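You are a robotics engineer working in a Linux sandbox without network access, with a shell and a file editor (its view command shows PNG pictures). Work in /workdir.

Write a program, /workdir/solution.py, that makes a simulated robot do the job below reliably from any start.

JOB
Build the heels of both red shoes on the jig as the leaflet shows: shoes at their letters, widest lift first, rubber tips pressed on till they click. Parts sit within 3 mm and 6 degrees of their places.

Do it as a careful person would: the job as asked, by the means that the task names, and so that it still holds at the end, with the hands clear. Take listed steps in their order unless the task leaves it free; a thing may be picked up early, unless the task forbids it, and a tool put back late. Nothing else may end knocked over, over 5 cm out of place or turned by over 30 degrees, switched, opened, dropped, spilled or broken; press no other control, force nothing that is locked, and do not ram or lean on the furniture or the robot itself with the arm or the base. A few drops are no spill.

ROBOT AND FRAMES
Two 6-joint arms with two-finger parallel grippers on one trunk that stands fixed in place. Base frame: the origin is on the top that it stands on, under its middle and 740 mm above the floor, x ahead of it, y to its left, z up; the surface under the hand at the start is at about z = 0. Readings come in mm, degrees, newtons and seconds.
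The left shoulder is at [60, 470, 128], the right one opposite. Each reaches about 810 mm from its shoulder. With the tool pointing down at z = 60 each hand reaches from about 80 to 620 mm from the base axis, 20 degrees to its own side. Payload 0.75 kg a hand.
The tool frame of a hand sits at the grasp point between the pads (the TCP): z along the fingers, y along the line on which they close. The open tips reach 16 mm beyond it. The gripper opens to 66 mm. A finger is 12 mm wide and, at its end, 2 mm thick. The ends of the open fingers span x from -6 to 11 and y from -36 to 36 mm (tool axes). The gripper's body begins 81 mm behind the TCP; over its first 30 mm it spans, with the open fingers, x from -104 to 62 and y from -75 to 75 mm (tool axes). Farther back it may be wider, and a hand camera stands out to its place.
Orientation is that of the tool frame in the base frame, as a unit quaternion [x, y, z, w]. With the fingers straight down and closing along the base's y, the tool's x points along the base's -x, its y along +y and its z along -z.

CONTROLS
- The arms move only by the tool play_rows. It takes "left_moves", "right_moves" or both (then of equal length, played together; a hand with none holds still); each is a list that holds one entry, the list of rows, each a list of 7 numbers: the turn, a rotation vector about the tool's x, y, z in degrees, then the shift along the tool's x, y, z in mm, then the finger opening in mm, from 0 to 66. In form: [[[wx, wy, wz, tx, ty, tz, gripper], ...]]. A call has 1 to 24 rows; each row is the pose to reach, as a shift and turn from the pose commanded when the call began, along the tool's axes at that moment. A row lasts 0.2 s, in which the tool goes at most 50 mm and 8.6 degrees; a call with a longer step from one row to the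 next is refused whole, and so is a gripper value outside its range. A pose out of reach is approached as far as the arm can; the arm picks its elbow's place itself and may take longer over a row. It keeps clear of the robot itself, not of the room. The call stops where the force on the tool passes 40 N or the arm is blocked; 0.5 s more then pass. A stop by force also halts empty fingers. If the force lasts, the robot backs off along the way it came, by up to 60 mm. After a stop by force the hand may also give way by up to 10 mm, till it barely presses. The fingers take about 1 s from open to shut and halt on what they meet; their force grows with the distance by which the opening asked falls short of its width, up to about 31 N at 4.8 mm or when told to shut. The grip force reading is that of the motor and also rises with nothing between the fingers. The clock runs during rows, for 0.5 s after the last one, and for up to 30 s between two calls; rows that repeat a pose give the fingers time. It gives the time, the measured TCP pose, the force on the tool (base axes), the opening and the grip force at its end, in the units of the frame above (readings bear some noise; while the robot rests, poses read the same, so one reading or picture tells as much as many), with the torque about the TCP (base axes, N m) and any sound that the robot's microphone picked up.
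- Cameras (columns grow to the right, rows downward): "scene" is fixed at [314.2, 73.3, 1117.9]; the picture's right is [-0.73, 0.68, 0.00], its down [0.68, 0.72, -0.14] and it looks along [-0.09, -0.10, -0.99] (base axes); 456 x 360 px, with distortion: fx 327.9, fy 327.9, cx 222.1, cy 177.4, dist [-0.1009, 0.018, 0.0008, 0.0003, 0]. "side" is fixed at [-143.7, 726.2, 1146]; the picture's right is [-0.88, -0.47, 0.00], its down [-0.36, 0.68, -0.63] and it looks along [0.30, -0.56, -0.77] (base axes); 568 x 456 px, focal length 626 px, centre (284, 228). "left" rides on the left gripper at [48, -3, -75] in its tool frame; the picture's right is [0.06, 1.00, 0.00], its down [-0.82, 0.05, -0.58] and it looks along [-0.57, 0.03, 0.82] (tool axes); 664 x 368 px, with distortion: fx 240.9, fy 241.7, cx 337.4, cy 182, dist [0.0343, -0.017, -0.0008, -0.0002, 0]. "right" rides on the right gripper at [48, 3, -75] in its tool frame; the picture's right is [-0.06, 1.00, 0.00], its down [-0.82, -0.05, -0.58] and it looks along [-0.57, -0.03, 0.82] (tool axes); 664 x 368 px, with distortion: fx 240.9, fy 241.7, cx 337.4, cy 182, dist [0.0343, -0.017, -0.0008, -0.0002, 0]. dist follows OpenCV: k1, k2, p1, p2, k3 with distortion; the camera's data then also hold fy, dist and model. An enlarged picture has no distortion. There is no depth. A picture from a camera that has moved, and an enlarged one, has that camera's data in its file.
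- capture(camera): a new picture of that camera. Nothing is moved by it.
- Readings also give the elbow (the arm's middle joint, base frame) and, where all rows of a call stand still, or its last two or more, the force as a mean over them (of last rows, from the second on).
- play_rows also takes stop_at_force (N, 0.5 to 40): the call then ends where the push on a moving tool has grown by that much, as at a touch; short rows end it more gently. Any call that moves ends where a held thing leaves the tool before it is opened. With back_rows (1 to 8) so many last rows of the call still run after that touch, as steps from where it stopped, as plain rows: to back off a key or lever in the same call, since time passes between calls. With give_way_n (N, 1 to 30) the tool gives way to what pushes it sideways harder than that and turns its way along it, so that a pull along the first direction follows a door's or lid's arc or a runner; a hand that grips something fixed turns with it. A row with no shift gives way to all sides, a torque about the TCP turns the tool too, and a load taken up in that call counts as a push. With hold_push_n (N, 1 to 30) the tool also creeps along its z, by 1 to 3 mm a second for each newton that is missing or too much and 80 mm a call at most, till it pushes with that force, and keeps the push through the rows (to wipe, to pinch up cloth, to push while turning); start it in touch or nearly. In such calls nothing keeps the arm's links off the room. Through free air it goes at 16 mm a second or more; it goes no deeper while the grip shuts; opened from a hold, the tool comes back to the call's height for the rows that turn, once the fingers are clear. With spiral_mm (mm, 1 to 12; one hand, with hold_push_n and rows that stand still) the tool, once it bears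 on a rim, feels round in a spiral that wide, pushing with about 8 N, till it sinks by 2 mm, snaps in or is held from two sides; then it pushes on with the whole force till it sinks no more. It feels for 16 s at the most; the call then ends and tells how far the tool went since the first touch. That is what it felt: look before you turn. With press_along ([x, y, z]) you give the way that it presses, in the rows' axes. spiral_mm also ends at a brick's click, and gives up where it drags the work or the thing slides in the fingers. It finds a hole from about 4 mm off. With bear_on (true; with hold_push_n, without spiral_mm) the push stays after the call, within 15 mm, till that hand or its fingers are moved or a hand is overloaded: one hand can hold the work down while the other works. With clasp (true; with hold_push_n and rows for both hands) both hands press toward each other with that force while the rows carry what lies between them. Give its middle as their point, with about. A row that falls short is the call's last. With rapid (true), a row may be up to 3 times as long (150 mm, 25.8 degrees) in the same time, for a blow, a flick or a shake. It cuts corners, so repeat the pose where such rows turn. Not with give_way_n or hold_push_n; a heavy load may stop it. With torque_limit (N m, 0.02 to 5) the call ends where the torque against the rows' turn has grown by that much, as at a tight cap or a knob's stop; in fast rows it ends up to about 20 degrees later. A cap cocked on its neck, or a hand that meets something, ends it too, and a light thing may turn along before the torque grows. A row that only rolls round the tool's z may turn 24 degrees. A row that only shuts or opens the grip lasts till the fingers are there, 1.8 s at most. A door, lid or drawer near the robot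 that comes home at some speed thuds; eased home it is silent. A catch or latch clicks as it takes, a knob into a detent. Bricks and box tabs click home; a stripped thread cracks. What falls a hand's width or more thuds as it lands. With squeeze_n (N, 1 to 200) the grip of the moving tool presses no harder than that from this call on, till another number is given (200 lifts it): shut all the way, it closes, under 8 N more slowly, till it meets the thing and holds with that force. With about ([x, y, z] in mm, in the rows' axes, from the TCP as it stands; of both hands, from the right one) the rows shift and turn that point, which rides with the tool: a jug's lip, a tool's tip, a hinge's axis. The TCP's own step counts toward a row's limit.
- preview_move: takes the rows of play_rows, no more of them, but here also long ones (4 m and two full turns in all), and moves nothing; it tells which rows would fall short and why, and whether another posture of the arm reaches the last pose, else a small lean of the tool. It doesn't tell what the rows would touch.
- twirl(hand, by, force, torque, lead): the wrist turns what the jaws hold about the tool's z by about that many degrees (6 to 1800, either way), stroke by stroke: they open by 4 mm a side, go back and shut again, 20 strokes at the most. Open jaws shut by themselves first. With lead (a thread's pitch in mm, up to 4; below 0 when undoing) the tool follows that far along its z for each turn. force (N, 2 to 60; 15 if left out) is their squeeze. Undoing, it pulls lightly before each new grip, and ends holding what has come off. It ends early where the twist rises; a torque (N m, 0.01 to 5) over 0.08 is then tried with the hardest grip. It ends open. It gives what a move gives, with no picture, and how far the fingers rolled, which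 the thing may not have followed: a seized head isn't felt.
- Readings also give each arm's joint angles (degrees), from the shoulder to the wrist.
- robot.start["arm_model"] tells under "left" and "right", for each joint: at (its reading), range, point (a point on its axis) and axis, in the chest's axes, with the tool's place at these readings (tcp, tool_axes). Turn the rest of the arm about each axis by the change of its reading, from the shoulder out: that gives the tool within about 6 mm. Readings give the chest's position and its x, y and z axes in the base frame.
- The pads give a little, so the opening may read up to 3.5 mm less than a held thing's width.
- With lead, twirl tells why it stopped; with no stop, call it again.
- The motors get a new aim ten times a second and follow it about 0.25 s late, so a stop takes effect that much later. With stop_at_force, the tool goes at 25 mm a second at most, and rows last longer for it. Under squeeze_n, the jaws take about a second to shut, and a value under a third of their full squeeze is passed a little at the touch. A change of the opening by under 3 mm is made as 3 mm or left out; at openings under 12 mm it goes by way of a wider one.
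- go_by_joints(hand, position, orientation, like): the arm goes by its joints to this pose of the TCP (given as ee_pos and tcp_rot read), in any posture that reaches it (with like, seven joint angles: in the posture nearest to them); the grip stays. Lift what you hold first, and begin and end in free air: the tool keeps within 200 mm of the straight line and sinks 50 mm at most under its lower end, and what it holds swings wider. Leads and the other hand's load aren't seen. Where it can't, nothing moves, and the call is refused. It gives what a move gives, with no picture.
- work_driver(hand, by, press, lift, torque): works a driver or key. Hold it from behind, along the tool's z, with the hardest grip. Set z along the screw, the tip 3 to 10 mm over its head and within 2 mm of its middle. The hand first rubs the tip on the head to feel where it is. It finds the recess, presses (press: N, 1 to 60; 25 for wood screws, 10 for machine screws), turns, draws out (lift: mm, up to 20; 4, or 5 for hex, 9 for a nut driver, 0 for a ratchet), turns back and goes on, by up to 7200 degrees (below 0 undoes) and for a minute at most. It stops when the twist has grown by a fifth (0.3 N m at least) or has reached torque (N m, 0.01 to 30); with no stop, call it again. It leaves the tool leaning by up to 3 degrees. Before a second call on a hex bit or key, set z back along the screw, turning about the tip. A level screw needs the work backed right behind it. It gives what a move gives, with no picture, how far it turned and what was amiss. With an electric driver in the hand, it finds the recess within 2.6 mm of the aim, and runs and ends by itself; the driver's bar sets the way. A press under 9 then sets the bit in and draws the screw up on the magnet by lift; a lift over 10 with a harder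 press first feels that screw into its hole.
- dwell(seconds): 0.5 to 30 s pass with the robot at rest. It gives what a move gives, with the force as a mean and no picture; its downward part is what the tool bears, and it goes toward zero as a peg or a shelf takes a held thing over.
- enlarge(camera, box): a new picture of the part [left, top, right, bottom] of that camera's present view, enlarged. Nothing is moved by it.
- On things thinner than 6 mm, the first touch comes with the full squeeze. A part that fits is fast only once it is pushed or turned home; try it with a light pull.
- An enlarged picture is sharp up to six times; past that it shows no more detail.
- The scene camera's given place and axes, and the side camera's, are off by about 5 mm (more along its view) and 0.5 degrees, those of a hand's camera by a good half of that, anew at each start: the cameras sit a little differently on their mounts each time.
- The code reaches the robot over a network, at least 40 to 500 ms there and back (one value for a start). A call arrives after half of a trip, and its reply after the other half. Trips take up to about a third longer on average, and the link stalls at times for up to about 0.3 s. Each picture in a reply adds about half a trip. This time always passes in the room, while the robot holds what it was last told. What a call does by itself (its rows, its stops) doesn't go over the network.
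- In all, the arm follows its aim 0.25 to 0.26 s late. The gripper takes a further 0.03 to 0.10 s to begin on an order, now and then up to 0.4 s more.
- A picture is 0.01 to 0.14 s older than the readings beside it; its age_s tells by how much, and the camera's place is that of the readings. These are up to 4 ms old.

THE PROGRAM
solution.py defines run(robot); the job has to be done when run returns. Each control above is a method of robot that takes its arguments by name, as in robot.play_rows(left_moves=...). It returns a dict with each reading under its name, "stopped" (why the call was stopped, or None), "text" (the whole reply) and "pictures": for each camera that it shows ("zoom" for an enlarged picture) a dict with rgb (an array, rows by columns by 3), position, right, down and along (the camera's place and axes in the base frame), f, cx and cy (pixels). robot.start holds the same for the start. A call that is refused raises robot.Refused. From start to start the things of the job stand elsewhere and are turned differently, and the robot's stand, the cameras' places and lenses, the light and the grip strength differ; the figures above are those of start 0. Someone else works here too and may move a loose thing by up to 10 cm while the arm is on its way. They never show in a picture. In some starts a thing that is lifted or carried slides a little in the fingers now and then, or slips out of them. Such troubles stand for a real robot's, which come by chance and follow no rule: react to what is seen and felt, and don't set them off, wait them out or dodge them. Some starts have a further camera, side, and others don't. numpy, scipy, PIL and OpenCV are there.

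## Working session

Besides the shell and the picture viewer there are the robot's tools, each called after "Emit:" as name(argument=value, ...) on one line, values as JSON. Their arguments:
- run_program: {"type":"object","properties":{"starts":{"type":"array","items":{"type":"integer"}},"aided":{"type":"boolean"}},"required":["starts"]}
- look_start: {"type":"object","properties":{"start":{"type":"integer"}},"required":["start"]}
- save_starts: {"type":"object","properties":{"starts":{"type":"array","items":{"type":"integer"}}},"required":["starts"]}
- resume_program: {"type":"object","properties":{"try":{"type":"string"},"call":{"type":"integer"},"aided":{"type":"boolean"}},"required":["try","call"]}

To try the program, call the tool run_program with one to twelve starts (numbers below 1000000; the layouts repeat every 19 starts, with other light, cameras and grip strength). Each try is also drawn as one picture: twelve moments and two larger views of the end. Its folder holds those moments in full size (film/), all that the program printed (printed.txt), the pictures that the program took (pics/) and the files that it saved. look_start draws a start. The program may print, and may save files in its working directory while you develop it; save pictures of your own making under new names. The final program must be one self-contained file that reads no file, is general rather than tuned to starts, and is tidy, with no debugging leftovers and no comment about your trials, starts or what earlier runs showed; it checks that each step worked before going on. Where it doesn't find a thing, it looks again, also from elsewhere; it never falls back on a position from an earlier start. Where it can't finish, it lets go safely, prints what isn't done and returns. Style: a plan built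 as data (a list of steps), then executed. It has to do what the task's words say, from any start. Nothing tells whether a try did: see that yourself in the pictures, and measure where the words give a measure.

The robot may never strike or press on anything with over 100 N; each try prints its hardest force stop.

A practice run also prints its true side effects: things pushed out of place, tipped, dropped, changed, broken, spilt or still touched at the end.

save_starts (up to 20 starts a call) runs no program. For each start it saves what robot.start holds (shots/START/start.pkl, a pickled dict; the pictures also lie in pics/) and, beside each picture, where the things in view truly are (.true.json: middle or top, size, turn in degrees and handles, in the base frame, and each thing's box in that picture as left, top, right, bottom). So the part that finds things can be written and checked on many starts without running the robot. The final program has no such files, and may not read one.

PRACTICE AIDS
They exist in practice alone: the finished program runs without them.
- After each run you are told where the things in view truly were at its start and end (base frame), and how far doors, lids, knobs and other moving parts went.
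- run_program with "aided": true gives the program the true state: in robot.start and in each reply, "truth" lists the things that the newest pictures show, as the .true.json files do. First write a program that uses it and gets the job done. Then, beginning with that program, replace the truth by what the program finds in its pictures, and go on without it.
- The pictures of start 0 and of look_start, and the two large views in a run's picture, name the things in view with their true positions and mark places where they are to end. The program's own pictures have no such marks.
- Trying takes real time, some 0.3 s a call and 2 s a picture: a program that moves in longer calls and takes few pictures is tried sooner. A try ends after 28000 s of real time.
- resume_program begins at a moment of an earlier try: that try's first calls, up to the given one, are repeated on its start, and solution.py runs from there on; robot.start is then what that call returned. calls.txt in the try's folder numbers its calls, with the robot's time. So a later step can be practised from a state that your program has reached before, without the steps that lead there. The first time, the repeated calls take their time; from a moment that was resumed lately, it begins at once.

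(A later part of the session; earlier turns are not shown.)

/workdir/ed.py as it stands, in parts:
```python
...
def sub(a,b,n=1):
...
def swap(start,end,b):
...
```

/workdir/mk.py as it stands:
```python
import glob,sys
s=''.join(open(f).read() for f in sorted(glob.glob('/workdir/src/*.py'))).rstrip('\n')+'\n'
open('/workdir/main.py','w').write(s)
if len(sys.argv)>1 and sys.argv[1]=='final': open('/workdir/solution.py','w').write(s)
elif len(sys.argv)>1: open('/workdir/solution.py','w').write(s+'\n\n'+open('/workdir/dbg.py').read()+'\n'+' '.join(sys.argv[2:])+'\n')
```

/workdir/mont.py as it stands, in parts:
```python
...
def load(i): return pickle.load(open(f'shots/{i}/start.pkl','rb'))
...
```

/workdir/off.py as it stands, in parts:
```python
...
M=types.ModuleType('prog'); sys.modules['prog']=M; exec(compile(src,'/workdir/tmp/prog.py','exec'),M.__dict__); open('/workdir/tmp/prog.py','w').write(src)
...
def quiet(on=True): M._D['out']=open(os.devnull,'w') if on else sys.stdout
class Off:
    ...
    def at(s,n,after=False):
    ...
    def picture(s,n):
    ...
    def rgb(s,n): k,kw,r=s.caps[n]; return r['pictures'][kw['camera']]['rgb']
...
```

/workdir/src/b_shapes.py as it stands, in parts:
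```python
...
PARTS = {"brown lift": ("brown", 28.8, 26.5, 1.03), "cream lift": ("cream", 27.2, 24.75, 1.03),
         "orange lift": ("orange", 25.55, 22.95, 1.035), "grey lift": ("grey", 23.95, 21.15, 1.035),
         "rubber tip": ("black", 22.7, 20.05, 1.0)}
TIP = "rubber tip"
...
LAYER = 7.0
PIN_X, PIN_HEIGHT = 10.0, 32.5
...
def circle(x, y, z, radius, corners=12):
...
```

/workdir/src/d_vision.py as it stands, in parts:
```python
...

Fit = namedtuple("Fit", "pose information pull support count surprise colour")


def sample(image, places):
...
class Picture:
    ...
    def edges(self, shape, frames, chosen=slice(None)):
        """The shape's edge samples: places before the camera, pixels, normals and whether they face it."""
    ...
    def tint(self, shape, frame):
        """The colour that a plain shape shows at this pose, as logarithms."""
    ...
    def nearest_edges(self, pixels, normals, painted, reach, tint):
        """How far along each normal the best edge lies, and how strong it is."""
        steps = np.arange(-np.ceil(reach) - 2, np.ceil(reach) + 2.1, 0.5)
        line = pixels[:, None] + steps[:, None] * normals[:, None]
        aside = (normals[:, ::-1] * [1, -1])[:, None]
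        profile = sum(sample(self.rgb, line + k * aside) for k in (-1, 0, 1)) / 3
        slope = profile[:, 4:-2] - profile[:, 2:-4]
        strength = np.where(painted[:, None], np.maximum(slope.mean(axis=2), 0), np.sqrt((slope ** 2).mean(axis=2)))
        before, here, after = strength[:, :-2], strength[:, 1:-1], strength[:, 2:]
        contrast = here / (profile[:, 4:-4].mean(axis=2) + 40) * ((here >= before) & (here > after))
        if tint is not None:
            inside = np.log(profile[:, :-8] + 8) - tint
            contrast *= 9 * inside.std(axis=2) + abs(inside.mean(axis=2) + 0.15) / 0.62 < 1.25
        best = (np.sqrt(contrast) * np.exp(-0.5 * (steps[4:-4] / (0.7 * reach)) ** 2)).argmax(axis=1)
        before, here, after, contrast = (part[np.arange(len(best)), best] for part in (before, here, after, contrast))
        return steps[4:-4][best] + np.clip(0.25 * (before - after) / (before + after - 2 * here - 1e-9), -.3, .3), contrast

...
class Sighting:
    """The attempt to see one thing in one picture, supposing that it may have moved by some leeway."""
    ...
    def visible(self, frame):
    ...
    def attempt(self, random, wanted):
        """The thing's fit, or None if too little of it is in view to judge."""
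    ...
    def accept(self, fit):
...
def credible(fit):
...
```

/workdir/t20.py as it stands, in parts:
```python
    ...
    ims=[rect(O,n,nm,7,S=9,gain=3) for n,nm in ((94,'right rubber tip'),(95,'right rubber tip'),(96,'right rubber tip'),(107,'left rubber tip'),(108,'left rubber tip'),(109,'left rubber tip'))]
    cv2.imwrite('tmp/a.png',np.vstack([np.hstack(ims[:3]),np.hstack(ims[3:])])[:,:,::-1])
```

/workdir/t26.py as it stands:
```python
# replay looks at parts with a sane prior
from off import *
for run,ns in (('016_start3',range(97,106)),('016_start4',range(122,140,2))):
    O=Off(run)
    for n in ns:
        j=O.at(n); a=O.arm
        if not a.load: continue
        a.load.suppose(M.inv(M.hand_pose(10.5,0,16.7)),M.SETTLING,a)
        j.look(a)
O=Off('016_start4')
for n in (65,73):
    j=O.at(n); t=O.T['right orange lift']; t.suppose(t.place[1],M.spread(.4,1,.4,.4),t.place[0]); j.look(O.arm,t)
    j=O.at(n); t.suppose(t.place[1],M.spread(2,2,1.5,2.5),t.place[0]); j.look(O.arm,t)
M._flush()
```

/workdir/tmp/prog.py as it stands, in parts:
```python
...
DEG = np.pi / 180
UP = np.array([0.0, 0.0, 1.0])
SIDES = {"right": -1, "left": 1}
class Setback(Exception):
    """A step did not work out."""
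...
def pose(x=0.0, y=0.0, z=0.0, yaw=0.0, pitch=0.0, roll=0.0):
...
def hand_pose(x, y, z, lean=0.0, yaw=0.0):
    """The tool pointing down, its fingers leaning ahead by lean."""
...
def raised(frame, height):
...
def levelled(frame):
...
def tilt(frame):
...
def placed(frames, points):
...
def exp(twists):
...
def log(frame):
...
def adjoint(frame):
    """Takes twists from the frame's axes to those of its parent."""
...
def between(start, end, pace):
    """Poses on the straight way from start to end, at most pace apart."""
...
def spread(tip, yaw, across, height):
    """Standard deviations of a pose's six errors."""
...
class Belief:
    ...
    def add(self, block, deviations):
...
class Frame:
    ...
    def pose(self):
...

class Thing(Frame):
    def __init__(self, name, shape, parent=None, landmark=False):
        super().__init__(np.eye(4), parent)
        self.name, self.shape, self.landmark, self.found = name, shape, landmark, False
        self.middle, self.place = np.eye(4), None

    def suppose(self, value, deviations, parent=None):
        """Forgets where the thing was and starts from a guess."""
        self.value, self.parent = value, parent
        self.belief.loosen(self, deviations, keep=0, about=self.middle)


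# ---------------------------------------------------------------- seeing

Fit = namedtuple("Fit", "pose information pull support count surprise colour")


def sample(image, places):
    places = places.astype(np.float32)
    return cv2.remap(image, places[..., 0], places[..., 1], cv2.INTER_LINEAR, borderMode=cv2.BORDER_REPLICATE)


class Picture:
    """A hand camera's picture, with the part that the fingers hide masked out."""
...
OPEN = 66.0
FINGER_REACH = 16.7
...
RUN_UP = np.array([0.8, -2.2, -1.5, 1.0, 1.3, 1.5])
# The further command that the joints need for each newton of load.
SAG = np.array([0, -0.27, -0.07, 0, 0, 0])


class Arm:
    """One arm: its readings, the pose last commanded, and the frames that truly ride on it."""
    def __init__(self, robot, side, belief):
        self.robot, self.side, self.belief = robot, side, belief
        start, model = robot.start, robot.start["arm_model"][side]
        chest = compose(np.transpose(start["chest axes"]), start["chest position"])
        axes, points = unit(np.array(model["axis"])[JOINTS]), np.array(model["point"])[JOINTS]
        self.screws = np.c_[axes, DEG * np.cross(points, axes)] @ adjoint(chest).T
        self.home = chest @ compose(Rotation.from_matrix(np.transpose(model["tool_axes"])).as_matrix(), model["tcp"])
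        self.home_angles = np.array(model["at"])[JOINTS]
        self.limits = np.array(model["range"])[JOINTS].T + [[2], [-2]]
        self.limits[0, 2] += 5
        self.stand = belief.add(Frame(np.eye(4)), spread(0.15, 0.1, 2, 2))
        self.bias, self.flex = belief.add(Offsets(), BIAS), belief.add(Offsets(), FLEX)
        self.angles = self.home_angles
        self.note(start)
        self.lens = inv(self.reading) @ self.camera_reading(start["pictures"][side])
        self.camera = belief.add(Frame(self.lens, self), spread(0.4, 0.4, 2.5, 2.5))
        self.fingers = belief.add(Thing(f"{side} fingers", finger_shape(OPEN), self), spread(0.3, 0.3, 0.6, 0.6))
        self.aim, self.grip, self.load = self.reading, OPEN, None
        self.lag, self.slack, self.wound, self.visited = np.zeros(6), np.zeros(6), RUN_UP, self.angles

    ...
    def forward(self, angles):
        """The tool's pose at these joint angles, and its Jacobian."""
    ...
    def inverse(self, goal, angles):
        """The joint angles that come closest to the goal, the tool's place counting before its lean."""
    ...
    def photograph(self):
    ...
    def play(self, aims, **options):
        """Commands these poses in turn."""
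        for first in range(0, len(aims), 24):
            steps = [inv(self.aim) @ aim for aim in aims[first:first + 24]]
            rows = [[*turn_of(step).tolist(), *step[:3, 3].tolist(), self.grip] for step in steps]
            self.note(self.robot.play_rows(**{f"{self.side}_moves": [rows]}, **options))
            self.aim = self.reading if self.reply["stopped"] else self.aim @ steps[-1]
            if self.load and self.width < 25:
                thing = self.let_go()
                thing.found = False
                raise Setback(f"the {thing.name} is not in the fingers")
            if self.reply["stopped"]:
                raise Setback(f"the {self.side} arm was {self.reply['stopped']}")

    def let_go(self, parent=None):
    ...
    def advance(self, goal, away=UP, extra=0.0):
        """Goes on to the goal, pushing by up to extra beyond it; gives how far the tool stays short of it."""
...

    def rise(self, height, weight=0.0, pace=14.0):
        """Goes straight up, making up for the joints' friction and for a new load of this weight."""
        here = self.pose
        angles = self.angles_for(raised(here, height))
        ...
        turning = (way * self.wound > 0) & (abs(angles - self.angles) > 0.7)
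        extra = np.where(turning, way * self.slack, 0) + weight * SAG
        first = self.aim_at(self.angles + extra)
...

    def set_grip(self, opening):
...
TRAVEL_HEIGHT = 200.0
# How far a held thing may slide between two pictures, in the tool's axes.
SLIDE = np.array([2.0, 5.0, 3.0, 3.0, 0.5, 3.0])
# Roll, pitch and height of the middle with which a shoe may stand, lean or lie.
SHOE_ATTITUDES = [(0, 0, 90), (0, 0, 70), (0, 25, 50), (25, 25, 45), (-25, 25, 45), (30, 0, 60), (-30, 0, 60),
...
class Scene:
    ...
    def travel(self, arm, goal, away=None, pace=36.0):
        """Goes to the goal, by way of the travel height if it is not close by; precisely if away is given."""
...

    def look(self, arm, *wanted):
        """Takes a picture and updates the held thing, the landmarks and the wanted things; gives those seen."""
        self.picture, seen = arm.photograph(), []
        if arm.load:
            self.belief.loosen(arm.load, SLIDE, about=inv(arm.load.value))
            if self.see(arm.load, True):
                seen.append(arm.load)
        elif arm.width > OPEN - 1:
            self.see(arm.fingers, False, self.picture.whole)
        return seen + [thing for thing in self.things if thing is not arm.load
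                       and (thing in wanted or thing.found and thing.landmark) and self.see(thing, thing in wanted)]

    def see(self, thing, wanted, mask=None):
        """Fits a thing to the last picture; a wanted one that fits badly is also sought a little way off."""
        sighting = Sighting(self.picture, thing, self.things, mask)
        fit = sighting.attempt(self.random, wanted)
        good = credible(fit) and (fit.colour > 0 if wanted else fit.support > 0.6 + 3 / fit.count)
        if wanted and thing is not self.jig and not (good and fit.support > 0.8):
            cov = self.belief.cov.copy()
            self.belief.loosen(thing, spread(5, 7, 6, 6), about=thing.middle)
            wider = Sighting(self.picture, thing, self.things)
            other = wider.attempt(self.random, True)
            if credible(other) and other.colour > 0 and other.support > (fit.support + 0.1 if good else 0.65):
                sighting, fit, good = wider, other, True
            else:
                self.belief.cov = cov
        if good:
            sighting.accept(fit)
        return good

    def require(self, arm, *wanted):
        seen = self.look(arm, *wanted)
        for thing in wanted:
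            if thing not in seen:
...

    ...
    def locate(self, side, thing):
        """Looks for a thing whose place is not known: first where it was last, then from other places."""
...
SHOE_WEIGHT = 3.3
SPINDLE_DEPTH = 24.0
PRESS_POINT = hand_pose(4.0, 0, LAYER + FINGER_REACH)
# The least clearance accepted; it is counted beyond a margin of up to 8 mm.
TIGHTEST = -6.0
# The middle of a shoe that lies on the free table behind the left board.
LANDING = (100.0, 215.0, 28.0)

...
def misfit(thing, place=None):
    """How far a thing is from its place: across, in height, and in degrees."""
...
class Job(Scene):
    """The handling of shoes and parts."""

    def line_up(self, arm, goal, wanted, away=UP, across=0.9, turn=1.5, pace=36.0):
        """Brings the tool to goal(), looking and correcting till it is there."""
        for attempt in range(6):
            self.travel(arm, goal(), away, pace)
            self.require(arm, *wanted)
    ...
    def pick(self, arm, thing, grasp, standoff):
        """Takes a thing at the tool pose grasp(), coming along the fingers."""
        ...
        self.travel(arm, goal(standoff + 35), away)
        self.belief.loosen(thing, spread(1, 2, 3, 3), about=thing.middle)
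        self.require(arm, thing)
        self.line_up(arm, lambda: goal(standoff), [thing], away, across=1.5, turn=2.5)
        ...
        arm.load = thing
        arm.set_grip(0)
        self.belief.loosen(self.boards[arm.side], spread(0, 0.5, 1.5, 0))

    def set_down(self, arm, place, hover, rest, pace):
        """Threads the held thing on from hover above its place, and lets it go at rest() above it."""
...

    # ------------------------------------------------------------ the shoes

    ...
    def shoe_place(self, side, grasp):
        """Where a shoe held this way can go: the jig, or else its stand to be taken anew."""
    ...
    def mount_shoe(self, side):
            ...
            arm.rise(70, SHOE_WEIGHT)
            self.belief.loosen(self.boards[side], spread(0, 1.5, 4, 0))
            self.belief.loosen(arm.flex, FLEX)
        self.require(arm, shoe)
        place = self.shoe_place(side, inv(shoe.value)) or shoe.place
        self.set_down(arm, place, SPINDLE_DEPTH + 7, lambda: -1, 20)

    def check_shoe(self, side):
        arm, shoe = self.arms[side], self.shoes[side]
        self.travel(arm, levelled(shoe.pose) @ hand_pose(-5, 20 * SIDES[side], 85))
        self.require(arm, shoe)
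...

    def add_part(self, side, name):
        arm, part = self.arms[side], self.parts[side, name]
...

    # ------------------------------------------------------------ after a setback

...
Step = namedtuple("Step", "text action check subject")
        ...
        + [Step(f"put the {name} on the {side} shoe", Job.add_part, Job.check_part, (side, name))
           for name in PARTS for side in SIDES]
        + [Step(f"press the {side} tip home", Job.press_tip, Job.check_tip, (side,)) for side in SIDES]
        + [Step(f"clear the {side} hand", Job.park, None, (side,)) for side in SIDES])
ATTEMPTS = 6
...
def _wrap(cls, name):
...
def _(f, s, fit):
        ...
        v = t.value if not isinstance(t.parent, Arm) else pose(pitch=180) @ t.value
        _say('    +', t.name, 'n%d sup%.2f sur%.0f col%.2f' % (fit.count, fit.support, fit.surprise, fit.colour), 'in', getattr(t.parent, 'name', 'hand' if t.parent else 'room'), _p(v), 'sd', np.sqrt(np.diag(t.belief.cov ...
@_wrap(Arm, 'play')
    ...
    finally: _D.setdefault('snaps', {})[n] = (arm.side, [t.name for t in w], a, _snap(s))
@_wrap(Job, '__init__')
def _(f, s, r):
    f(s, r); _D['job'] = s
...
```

```bash
cd /workdir && python - <<'E'
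from ed import *
swap('class Thing(Frame):',None,'''class Thing(Frame):
    """Something that can be seen; its place is where it belongs, as another thing and a pose on that."""

    def __init__(self, name, shape, parent=None, landmark=False):
        super().__init__(np.eye(4), parent)
        self.name, self.shape, self.landmark, self.found = name, shape, landmark, False
        self.middle, self.place = np.eye(4), None

    @property
    def pivot(self):
        """The pose about which the thing moves by chance: the tool's if it is held, else its middle."""
        return inv(self.value) if isinstance(self.parent, Arm) else self.middle

    def loosen(self, deviations, keep=1.0):
        self.belief.loosen(self, deviations, keep, self.pivot)

    def suppose(self, value, deviations, parent=None):
        """Forgets where the thing was and starts from a guess."""
        self.value, self.parent = value, parent
        self.loosen(deviations, keep=0)


''')
sub('''Fit = namedtuple("Fit", "pose information pull support count surprise colour")
''','''Fit = namedtuple("Fit", "pose information pull support count surprise colour")
STILL = np.zeros(6)
''')
swap('    def look(self, arm, *wanted):','    def require(','''    def look(self, arm, *wanted):
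        """Takes a picture and updates the held thing, the landmarks and the wanted things; gives those seen."""
        self.picture = arm.photograph()
        if not arm.load and arm.width > OPEN - 1:
            self.see(arm.fingers)
        seen = [arm.load] if arm.load and self.see(arm.load, SLIDES) else []
        for thing in self.things:
            if thing is not arm.load and (thing in wanted or thing.found and thing.landmark):
                if self.see(thing, NUDGES if thing in wanted else None):
                    seen.append(thing)
        return seen

    def see(self, thing, leeways=None):
        """Fits a thing to the last picture; with leeways it is sought farther and farther off till it fits well."""
        best, support = None, 0
        for widened, leeway in enumerate(leeways or [STILL]):
            sighting = Sighting(self.picture, thing, self.things, leeway)
            fit = sighting.attempt(self.random, bool(leeways))
            if credible(fit) and (fit.colour > 0 if leeways else fit.support > 0.6 + 3 / fit.count):
                if not widened or fit.support > max(support + 0.07, 0.68):
                    best, support = (sighting, fit), fit.support
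            if support > 0.85:
                break
        if best:
            Sighting.accept(*best)
        return bool(best)

''')
sub('''# How far a held thing may slide between two pictures, in the tool's axes.
SLIDE = np.array([2.0, 5.0, 3.0, 3.0, 0.5, 3.0])
''','''# How far a held thing may slide between two pictures, in the tool's axes, and how far others may be nudged.
SLIDES = [np.array([2.0, 5.0, 3.0, 3.0, 0.5, 3.0]) * size for size in (0.08, 1, 3)]
NUDGES = [STILL, spread(5, 7, 6, 6)]
''')
# ---- arm
sub('''# The further command that the joints need for each newton of load.
SAG = np.array([0, -0.27, -0.07, 0, 0, 0])
''','''# How far shoulder and elbow give way, in degrees for each N m.
COMPLIANCE = np.array([0, 0.7, 0.55, 0, 0, 0])
''')
sub('''        self.aim, self.grip, self.load = self.reading, OPEN, None
''','''        self.aim, self.grip, self.load, self.sounds = self.reading, OPEN, None, ""
''')
sub('''            self.aim = self.reading if self.reply["stopped"] else self.aim @ steps[-1]
''','''            self.aim = self.reading if self.reply["stopped"] else self.aim @ steps[-1]
            self.sounds += str(self.reply.get("heard") or "")
''')
sub('''    def rise(self, height, weight=0.0, pace=14.0):''','''    def effort(self, force):
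        """The further command with which the joints pull the tool straight up with this force."""
        frame, jacobian = self.forward(self.angles)
        return force * COMPLIANCE * (adjoint(pose(*-frame[:3, 3])) @ jacobian)[5] / DEG / 1000

    def push(self, forces, done):
        """Pushes straight down with each of these forces in turn till done(), and eases off again."""
        start = self.aim
        angles = self.inverse(start, self.angles)
        for force in forces:
            aim = self.forward(angles - self.effort(force))[0]
            self.play(between(self.aim, aim, 6) + [aim])
            if done():
                break
        self.play(between(self.aim, start, 12))

    def rise(self, height, weight=0.0, pace=14.0):''')
sub('+ weight * SAG','+ self.effort(weight)')
# ---- job
sub('''        self.belief.loosen(thing, spread(1, 2, 3, 3), about=thing.middle)
''','''        thing.loosen(spread(0.3, 1, 2, 1))
''')
sub('''        arm.set_grip(0)
        self.belief.loosen(self.boards[arm.side], spread(0, 0.5, 1.5, 0))''','''        arm.set_grip(0)
        thing.loosen(SETTLING)
        self.boards[arm.side].loosen(spread(0, 0.5, 1.5, 0))''')
sub('''SPINDLE_DEPTH = 24.0
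''','''SPINDLE_DEPTH = 24.0
# How a thing may shift as the fingers close on it, in the tool's axes.
SETTLING = np.array([1.5, 1.0, 2.0, 0.6, 1.5, 0.7])
# How high a tip perches on the pins before it is pressed.
PERCH = 3.3
''')
sub('self.belief.loosen(self.boards[side], spread(0, 1.5, 4, 0))','self.boards[side].loosen(spread(0, 1.5, 4, 0))')
swap('    def set_down(','    # ------------------------------------------------------------ the shoes','''    def set_down(self, arm, place, hover, rest, pace, leeway):
        """Threads the held thing on from hover above its place, and lets it go at rest() above it."""
        thing, (base, own) = arm.load, place

        def goal(height):
            return raised(base.pose @ own, height) @ inv(thing.value)

        self.travel(arm, goal(hover + 15), UP, pace)
        self.require(arm, thing, *[base] * (base is not self.jig))
        self.line_up(arm, lambda: goal(hover), [thing], pace=pace)
        height = max(hover - 15, rest())
        arm.advance(goal(height), extra=2)
        self.require(arm, thing)
        across, above, _ = misfit(thing, place)
        if across > leeway or above > height + 5:
            arm.rise(20)
            raise Setback(f"the {thing.name} did not go on")
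        if height > rest() + 1:
            arm.advance(goal(rest()), extra=6)
        arm.let_go(base)
        arm.set_grip(OPEN)
        arm.rise(hover + 30 - max(rest(), 0))

''')
sub('''        self.require(arm, shoe)
        place = self.shoe_place(side, inv(shoe.value)) or shoe.place
        self.set_down(arm, place, SPINDLE_DEPTH + 7, lambda: -1, 20)
''','''        self.require(arm, shoe)
        base, own = self.shoe_place(side, inv(shoe.value)) or shoe.place
        self.travel(arm, base.pose @ own @ pose(-45, 60 * SIDES[side], 60) @ inv(shoe.value), UP, 20)
        self.look(arm, base)
        self.set_down(arm, (base, own), SPINDLE_DEPTH + 7, lambda: -1, 20, 6)
        shoe.suppose(own, spread(1.5, 1.5, 1.5, 1.5), base)
''')
swap('    def add_part(','    # ------------------------------------------------------------ after a setback','''    def on_pins(self, side, name):
        part = self.parts[side, name]
        across, above, turn = misfit(part)
        return part.found and across < 2 and -2 < above < 2 + (PERCH + 1) * (name == TIP) and turn < 6

    def add_part(self, side, name):
        arm, shoe, part = self.arms[side], self.shoes[side], self.parts[side, name]
        seat = part.place[1]
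        if not arm.load:
            self.locate(side, part)
            if self.on_pins(side, name) and part not in self.refused:
                return
            self.refused.discard(part)
            on_block = abs(part.pose[2, 3] - BLOCK_HEIGHT) < 3.5 and tilt(part.pose) < 4
            grasp = hand_pose(10, 0, FINGER_REACH + (0.7 if not on_block else 0 if name == TIP else -2.5))
            self.pick(arm, part, lambda: (levelled(part.pose) if tilt(part.pose) < 4 else part.pose) @ grasp, 17)
            arm.rise(35)
        self.require(arm, part)

        def rest():
            """The height at which the fingertips still clear the layer below."""
            tips = placed(inv(part.value), np.array([(x, 0, FINGER_REACH) for x in (-2, 8)]))
            return max(name == TIP, -tips[:, 2].min()) + 0.5

        self.set_down(arm, part.place, PIN_HEIGHT + 5 - seat[2, 3], rest, 36, 3.5)
        if name == TIP:
            part.suppose(raised(seat, PERCH), spread(1.5, 1.5, 0.8, 0.8), shoe)
        else:
            part.suppose(seat, spread(0.4, 1, 0.4, 0.4), shoe)

    def view_heel(self, side, part):
        arm, shoe = self.arms[side], self.shoes[side]
        view = shoe.pose @ part.place[1] @ hand_pose(10, 0, 55)
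        if norm((arm.pose - view)[:3, 3]) > 30:
            self.travel(arm, view)
        self.require(arm, shoe, part)

    def check_part(self, side, name):
        part = self.parts[side, name]
        self.view_heel(side, part)
        if not self.on_pins(side, name):
            raise Setback(f"the {part.name} does not sit on the pins")

    def press_tip(self, side):
        arm, shoe, tip = self.arms[side], self.shoes[side], self.parts[side, TIP]

        def goal(height):
            return shoe.pose @ pose(z=misfit(tip)[1] + height) @ tip.place[1] @ PRESS_POINT @ inv(arm.fingers.value)

        def clicked():
            return "snap" in arm.sounds or "click" in arm.sounds

        if tip in self.clicked and self.on_pins(side, TIP):
            return
        self.clicked.discard(tip)
        if tip in self.refused or not self.on_pins(side, TIP):
            self.add_part(side, TIP)
            self.check_part(side, TIP)
        arm.set_grip(0)
        self.line_up(arm, lambda: goal(6), [])
        arm.sounds = ""
        arm.advance(goal(-1.5))
        arm.push(PRESS_FORCES, lambda: clicked() or arm.force[2] > 33)
        (self.clicked if clicked() else self.refused).add(tip)
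        arm.rise(40)
        arm.set_grip(OPEN)
        shoe.loosen(spread(1, 1, 0.5, 0.3))
        tip.suppose(raised(tip.place[1], PERCH * (not clicked())), spread(1, 1, 0.6, 1), shoe)

    def check_tip(self, side):
        tip = self.parts[side, TIP]
        self.check_part(side, TIP)
        if tip not in self.clicked or misfit(tip)[1] > 2:
            raise Setback(f"the {tip.name} has not clicked home")

''')
sub('''    """The handling of shoes and parts."""
''','''    """The handling of shoes and parts."""

    def __init__(self, robot):
        super().__init__(robot)
        self.clicked, self.refused = set(), set()
''')
sub('''PRESS_POINT = hand_pose(4.0, 0, LAYER + FINGER_REACH)
''','''PRESS_POINT = hand_pose(4.0, 0, LAYER + FINGER_REACH)
PRESS_FORCES = range(8, 45, 4)
BLOCK_HEIGHT = 16.0
''')
sub('''           for name in PARTS for side in SIDES]
        + [Step(f"press the {side} tip home", Job.press_tip, Job.check_tip, (side,)) for side in SIDES]
''','''           for name in PARTS if name != TIP for side in SIDES]
        + [step for side in SIDES for step in (
            Step(f"put the {TIP} on the {side} shoe", Job.add_part, Job.check_part, (side, TIP)),
            Step(f"press the {side} tip home", Job.press_tip, Job.check_tip, (side,)))]
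''')
sub('''@_wrap(Job, '__init__')
def _(f, s, r):''','''@_wrap(Scene, '__init__')
def _(f, s, r):''')
sub("""'n%d sup%.2f sur%.0f col%.2f' % (fit.count, fit.support, fit.surprise, fit.colour), 'in',""","""'n%d sup%.2f sur%.0f col%.2f' % (fit.count, fit.support, fit.surprise, fit.colour) + ' WIDE%.0f' % s.leeway[1] * bool(s.leeway[1] > 1), 'in',""")
E
python t26.py | grep -E 'tip|lift' | sed 's/  */ /g' | cut -c1-150
```

```text
 + right rubber tip n62 sup0.89 sur6 col0.71 in hand [ -9.8 0.4 -17.5] ypr[-0.2 -2.5 0.2] sd [0.8 0.4 0.5 0.4 0.6 0.5]
 + right rubber tip n62 sup0.85 sur6 col0.58 in hand [ -9.8 0.3 -17.5] ypr[-0.3 -2.4 -0.1] sd [0.8 0.4 0.5 0.4 0.6 0.5]
 + right rubber tip n67 sup0.87 sur2 col0.59 in hand [-10.6 0.4 -16.1] ypr[-0.3 -0.4 -0.1] sd [0.7 0.4 0.4 0.4 0.6 0.5]
 + right rubber tip n67 sup0.90 sur2 col0.52 in hand [-10.6 0.4 -16.1] ypr[-0.2 -0.4 0. ] sd [0.7 0.4 0.4 0.4 0.6 0.5]
 + right rubber tip n66 sup0.92 sur2 col0.66 in hand [-10.7 0.3 -16.1] ypr[-0.6 -0.4 -0.6] sd [0.7 0.4 0.4 0.4 0.6 0.5]
 + right rubber tip n67 sup0.91 sur2 col0.55 in hand [-10.7 0.4 -16.1] ypr[-0.2 -0.4 0.1] sd [0.7 0.4 0.4 0.4 0.6 0.5]
 + right rubber tip n67 sup0.87 sur2 col0.60 in hand [-10.7 0.4 -16.1] ypr[-0.2 -0.3 -0. ] sd [0.7 0.4 0.4 0.4 0.6 0.5]
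 + right rubber tip n67 sup0.88 sur2 col0.54 in hand [-10.7 0.4 -16.1] ypr[-0.2 -0.2 -0. ] sd [0.7 0.4 0.4 0.4 0.6 0.5]
 + right rubber tip n67 sup0.91 sur2 col0.55 in hand [-10.7 0.4 -16.2] ypr[-0.3 -0.4 -0.2] sd [0.7 0.4 0.4 0.4 0.6 0.5]
 + right rubber tip n64 sup0.84 sur7 col0.58 in hand [ -9.3 0.1 -17.2] ypr[-1.2 -2.5 0.4] sd [0.8 0.4 0.5 0.4 0.6 0.5]
 + right rubber tip n64 sup0.88 sur25 col0.47 in hand [-11.4 0. -16.1] ypr[-0.5 -3. 0.1] sd [0.8 0.4 0.4 0.4 0.5 0.5]
 + right rubber tip n64 sup0.88 sur23 col0.36 in hand [-11.4 0.1 -16.2] ypr[-0.4 -2.8 0.2] sd [0.8 0.4 0.5 0.4 0.5 0.5]
 + right rubber tip n64 sup0.89 sur24 col0.37 in hand [-11.6 0.1 -15.8] ypr[-0.3 -2.4 0.4] sd [0.7 0.4 0.4 0.4 0.5 0.5]
 + right rubber tip n64 sup0.89 sur23 col0.38 in hand [-11.6 0. -15.9] ypr[-0.6 -2.4 -0.2] sd [0.8 0.4 0.4 0.4 0.5 0.4]
 + right rubber tip n64 sup0.86 sur24 col0.37 in hand [-11.7 0.1 -15.8] ypr[-0.2 -2.3 0.3] sd [0.7 0.4 0.4 0.4 0.5 0.4]
 + right rubber tip n63 sup0.86 sur23 col0.36 in hand [-11.7 0. -15.8] ypr[-0.7 -2.3 -0.2] sd [0.8 0.4 0.4 0.4 0.5 0.4]
 + right rubber tip n65 sup0.86 sur24 col0.36 in hand [-11.7 0. -15.7] ypr[-0.7 -2.1 -0.5] sd [0.8 0.4 0.4 0.4 0.5 0.4]
 + right rubber tip n64 sup0.83 sur24 col0.40 in hand [-11.7 0. -15.6] ypr[-0.6 -2.1 -0.4] sd [0.8 0.4 0.4 0.4 0.5 0.4]
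 + right orange lift n67 sup0.72 sur6 col0.77 in right shoe [-0.6 -0.2 14. ] ypr[ 1.3 -0.2 -0. ] sd [0.4 0.4 0.3 0.2 0.2 0.3]
 + right orange lift n66 sup0.71 sur2 col0.77 in right shoe [-0.7 -0.3 13.8] ypr[ 1.8 -1.3 0.9] sd [1. 0.9 0.4 0.2 0.2 0.4]
 + right orange lift n66 sup0.61 sur1 col0.77 in right shoe [-0.1 0.2 14. ] ypr[ 0.3 -0.1 0.1] sd [0.4 0.4 0.4 0.2 0.2 0.3]
 + right orange lift n64 sup0.64 sur1 col0.77 in right shoe [ 0. 0.3 13.6] ypr[ 0.7 -1.1 1.1] sd [1.2 0.8 0.5 0.2 0.2 0.4]
```

```bash
cd /workdir && python - <<'E'
import cv2,numpy as np
from off import *
O=Off('016_start4'); quiet()
ims=[]
for n in (65,73):
    j=O.at(n); t=O.T['right orange lift']; t.suppose(t.place[1],M.spread(.4,1,.4,.4),t.place[0]); j.look(O.arm,t)
    p=j.picture; F=M.inv(p.camera.pose)@t.pose; s=M.Sighting(p,t,j.things); k=s.visible(F); pts,px,nn,_=p.edges(t.shape,F,k); tint=p.tint(t.shape,F)
    off,con=p.nearest_edges(px,nn,t.shape.painted[k],1.5,tint); print(np.exp(tint)-8)
    Z=6; im=cv2.resize(O.rgb(n),None,fx=Z,fy=Z,interpolation=cv2.INTER_CUBIC)
    for u,o,c,m in zip(px,off,con,nn):
        cv2.circle(im,tuple(np.int32((u+.5)*Z)),3,(0,255,255) if c>p.faint and abs(o)<1.2 else (255,0,255),-1)
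    c=np.int32(px.mean(0)*Z); ims.append(im[max(0,c[1]-380):,c[0]-380:c[0]+380][:740])
    ins=np.log(M.sample(p.rgb,(px-2*nn)[None])[0]+8)-tint; print(np.round(ins.std(1),2)); print(np.round(ins.mean(1),2).tolist())
cv2.imwrite('tmp/a.png',np.hstack(ims)[:,:,::-1])
E
```

```text
[135.8  84.8  46.3]
[0.  0.1 0.1 0.1 0.1 0.1 0.1 0.1 0.1 0.1 0.1 0.1 0.1 0.1 0.1 0.1 0.  0.  0.  0.  0.  0.  0.  0.  0.  0.  0.  0.  0.  0.  0.  0.  0.  0.  0.  0.  0.1 0.1 0.1 0.  0.1 0.  0.  0.  0.  0.1 0.1 0.1 0.1
 0.1 0.  0.  0.  0.  0.  0.  0.  0.1 0.  0.  0.  0.  0.  0.  0.  0.  0.1]
[-0.03999999910593033, 0.17000000178813934, 0.009999999776482582, 0.009999999776482582, 0.03999999910593033, 0.019999999552965164, -0.019999999552965164, -0.019999999552965164, -0.029999999329447746, 0.009999999776482582, 0.03999999910593033, 0.009999999776482582, 0.009999999776482582, 0.019999999552965164, 0.03999999910593033, 0.029999999329447746, -0.009999999776482582, -0.019999999552965164, -0.019999999552965164, -0.019999999552965164, -0.029999999329447746, -0.03999999910593033, 0.019999999552965164, 0.019999999552965164, -0.019999999552965164, -0.03999999910593033, -0.03999999910593033, -0.05000000074505806, -0.029999999329447746, -0.03999999910593033, -0.05999999865889549, -0.03999999910593033, -0.009999999776482582, -0.019999999552965164, -0.0, 0.009999999776482582, 0.1599999964237213, 0.14000000059604645, 0.27000001072883606, 0.029999999329447746, 0.18000000715255737, 0.05999999865889549, 0.07000000029802322, 0.009999999776482582, -0.019999999552965164, 0.20000000298023224, 0.25, 0.23999999463558197, 0.25, -0.25, -0.23999999463558197, -0.17000000178813934, -0.10000000149011612, -0.10999999940395355, -0.15000000596046448, -0.2199999988079071, -0.17000000178813934, -0.07999999821186066, -0.18000000715255737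, -0.1599999964237213, -0.1599999964237213, -0.18000000715255737, -0.17000000178813934, -0.1899999976158142, -0.1899999976158142, -0.17000000178813934, -0.03999999910593033]
[143.4  89.9  49.1]
[0.  0.1 0.1 0.1 0.1 0.1 0.1 0.1 0.1 0.1 0.1 0.1 0.1 0.1 0.1 0.1 0.  0.  0.  0.  0.  0.  0.  0.  0.  0.  0.  0.  0.1 0.  0.1 0.  0.  0.1 0.1 0.1 0.1 0.1 0.  0.1 0.  0.1 0.  0.  0.  0.  0.1 0.1 0.1
 0.1 0.  0.  0.  0.1 0.  0.  0.  0.  0.1 0.  0.  0.  0.  0.  0.  0.1]
[-0.029999999329447746, 0.18000000715255737, 0.11999999731779099, 0.03999999910593033, 0.009999999776482582, 0.029999999329447746, -0.0, -0.03999999910593033, -0.05999999865889549, 0.009999999776482582, 0.05000000074505806, 0.009999999776482582, -0.009999999776482582, 0.019999999552965164, 0.019999999552965164, 0.029999999329447746, -0.009999999776482582, -0.03999999910593033, -0.019999999552965164, -0.019999999552965164, -0.029999999329447746, -0.019999999552965164, 0.019999999552965164, 0.009999999776482582, -0.029999999329447746, -0.05000000074505806, -0.009999999776482582, -0.009999999776482582, 0.009999999776482582, -0.03999999910593033, -0.029999999329447746, -0.0, -0.009999999776482582, -0.019999999552965164, 0.009999999776482582, 0.019999999552965164, 0.12999999523162842, 0.10999999940395355, 0.03999999910593033, 0.3400000035762787, 0.029999999329447746, 0.1599999964237213, 0.05000000074505806, 0.05999999865889549, 0.009999999776482582, -0.019999999552965164, 0.23999999463558197, 0.2800000011920929, 0.25, 0.1899999976158142, -0.33000001311302185, -0.25999999046325684, -0.1899999976158142, -0.07000000029802322, -0.11999999731779099, -0.20000000298023224, -0.20999999344348907, -0.18000000715255737, -0.1599999964237213, -0.25, -0.1899999976158142, -0.1599999964237213, -0.2199999988079071, -0.23999999463558197, -0.1599999964237213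, -0.09000000357627869]
```

View /workdir/tmp/a.png

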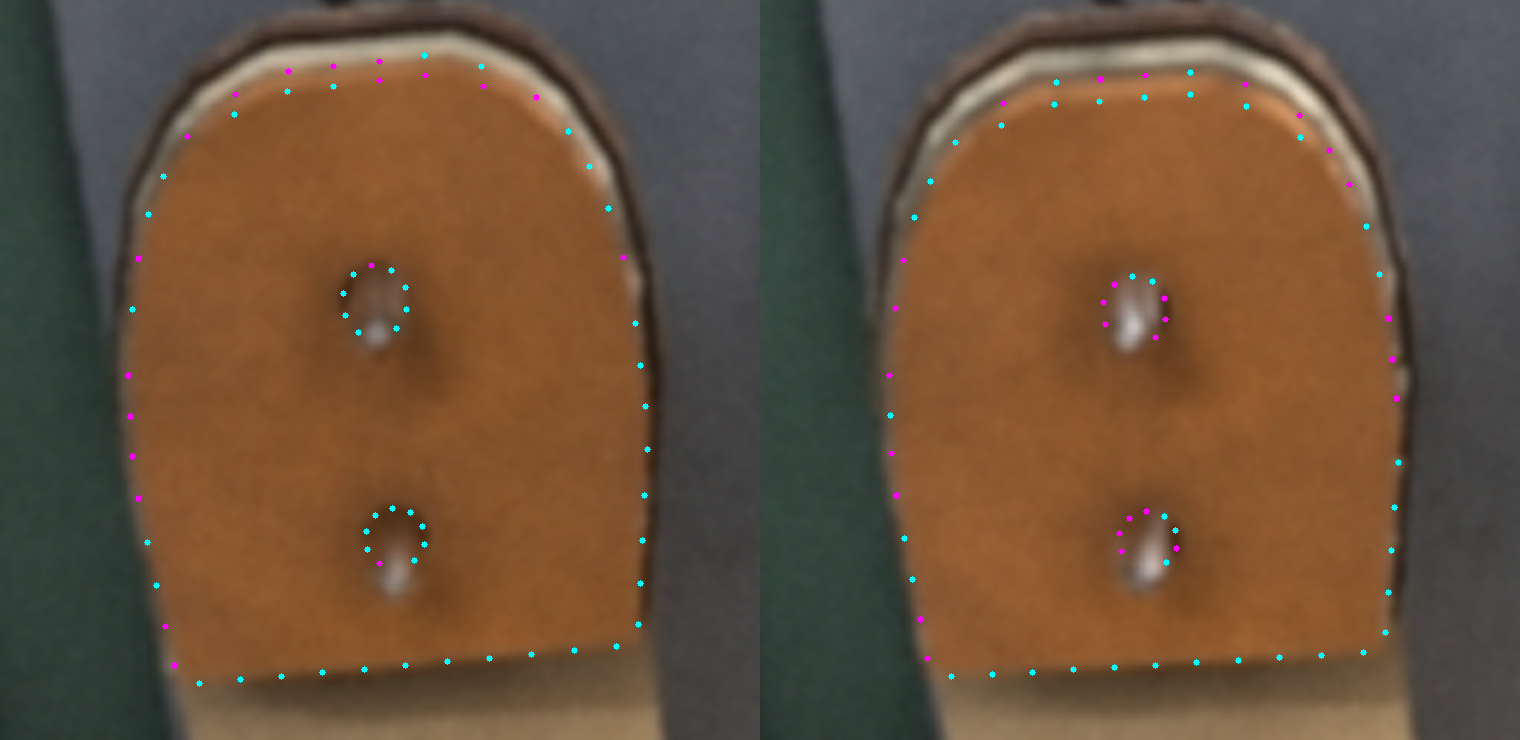

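```bash
cd /workdir && python - <<'E'
from ed import *
sub('contrast *= 9 * inside.std(axis=2) + abs(inside.mean(axis=2) + 0.15) / 0.62 < 1.25','contrast *= np.hypot(inside.std(axis=2) / 0.16, (inside.mean(axis=2) + 0.12) / 0.7) < 1')
E
cat > t27.py <<'E'
from off import *
quiet()
np.set_printoptions(precision=2,suppress=True,linewidth=200)
for run in sys.argv[1:]:
    O=Off(run)
    for n,(side,w,a,b) in O.snaps.items():
        if len(w)==2 and 'shoe' in w[0] and ('lift' in w[1] or 'tip' in w[1]):
            p=O.picture(n); j=O.job; t=O.T[w[1]]; out=[]
            for d in (M.pose(),M.pose(z=4),M.pose(x=3),M.pose(y=3),M.pose(yaw=8),M.pose(z=11)):
                t.suppose(d@M.raised(t.place[1],3.3*('tip' in w[1])),M.spread(.4,1,.4,.4),t.place[0]); t.found=True
                f=M.Sighting(p,t,j.things).attempt(j.random,True); out.append('%.2f/%2.0f'%(f.support,f.surprise))
                if len(out)==1: out.append('col %.2f'%f.colour)
            print(run[-1],n,w[1].ljust(18),*out)
E
python t27.py 016_start3 016_start4
```

```text
3 36 right brown lift   0.95/ 1 col 0.73 0.83/11 0.52/ 1 0.73/34 0.91/43 0.61/ 7
3 44 left brown lift    0.94/ 3 col 0.75 0.91/20 0.39/ 1 0.28/ 1 0.89/36 0.42/ 4
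3 52 right cream lift   0.94/ 3 col 0.65 0.95/28 0.63/ 5 0.31/ 1 0.71/19 0.72/ 7
3 60 left cream lift    0.94/ 1 col 0.70 0.96/36 0.75/23 0.35/ 1 0.94/52 0.59/ 2
3 69 right orange lift  0.88/ 9 col 0.75 0.59/ 2 0.26/ 2 0.31/ 2 0.84/48 0.36/ 9
3 77 left orange lift   0.90/ 2 col 0.78 0.93/27 0.53/24 0.38/ 2 0.86/35 0.31/ 3
3 85 right grey lift    0.93/ 7 col 0.47 0.76/10 0.30/ 4 0.46/ 7 0.66/15 0.36/ 1
3 93 left grey lift     0.97/ 2 col 0.50 0.97/35 0.48/14 0.35/ 2 0.92/60 0.48/ 9
3 106 right rubber tip   0.97/ 6 col 0.52 0.99/64 0.16/ 1 0.56/ 7 0.97/55 0.07/ 5
3 126 left rubber tip    0.90/ 2 col 0.52 0.89/57 0.18/ 0 0.51/ 1 0.92/61 0.19/16
3 128 right rubber tip   0.94/15 col 0.59 0.25/12 0.46/22 0.52/15 0.95/51 0.15/14
3 130 left rubber tip    0.90/ 7 col 0.56 0.23/ 3 0.20/ 2 0.50/ 8 0.87/74 0.15/ 3
4 32 right brown lift   0.66/ 2 col 0.68 0.69/ 1 0.62/ 6 0.26/ 8 0.50/ 3 0.36/ 3
4 41 left brown lift    0.83/ 2 col 0.70 0.74/ 4 0.56/ 4 0.21/ 0 0.52/ 5 0.42/ 5
4 49 right cream lift   0.91/ 4 col 0.71 0.93/34 0.42/22 0.45/ 2 0.90/56 0.49/ 6
4 57 left cream lift    0.93/ 3 col 0.68 0.94/46 0.56/28 0.42/ 3 0.95/61 0.41/ 3
4 65 right orange lift  0.88/ 9 col 0.77 0.63/18 0.21/ 5 0.30/ 5 0.76/38 0.27/ 3
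4 73 right orange lift  0.73/ 0 col 0.77 0.59/11 0.45/18 0.31/ 1 0.66/35 0.24/ 8
4 81 right orange lift  0.82/ 1 col 0.77 0.75/29 0.53/19 0.81/40 0.85/43 0.20/ 4
4 91 right orange lift  0.90/ 7 col 0.71 0.42/ 4 0.19/ 2 0.36/ 6 0.40/ 2 0.28/ 6
4 99 left orange lift   0.84/ 0 col 0.75 0.72/23 0.46/19 0.36/ 2 0.73/39 0.41/12
4 109 right grey lift    0.89/ 5 col 0.48 0.80/31 0.53/22 0.35/ 4 0.51/ 4 0.30/10
4 118 left grey lift     0.92/ 3 col 0.43 0.92/39 0.39/ 6 0.31/ 2 0.42/ 1 0.36/ 1
4 151 right rubber tip   0.26/ 4 col 0.28 0.22/ 5 0.18/ 4 0.07/ 2 0.21/ 1 0.13/ 4
4 170 left rubber tip    0.82/ 2 col 0.63 0.84/72 0.33/ 0 0.53/ 3 0.84/55 0.21/ 3
4 174 right rubber tip   0.11/ 3 col 0.31 0.14/ 6 0.15/ 6 0.07/ 1 0.11/ 4 0.10/ 7
4 177 left rubber tip    0.11/10 col 0.11 0.14/ 7 0.11/ 8 0.14/ 7 0.09/ 3 0.11/ 3
```

```bash
cd /workdir && python mk.py dev
```

```text
(no output)
```

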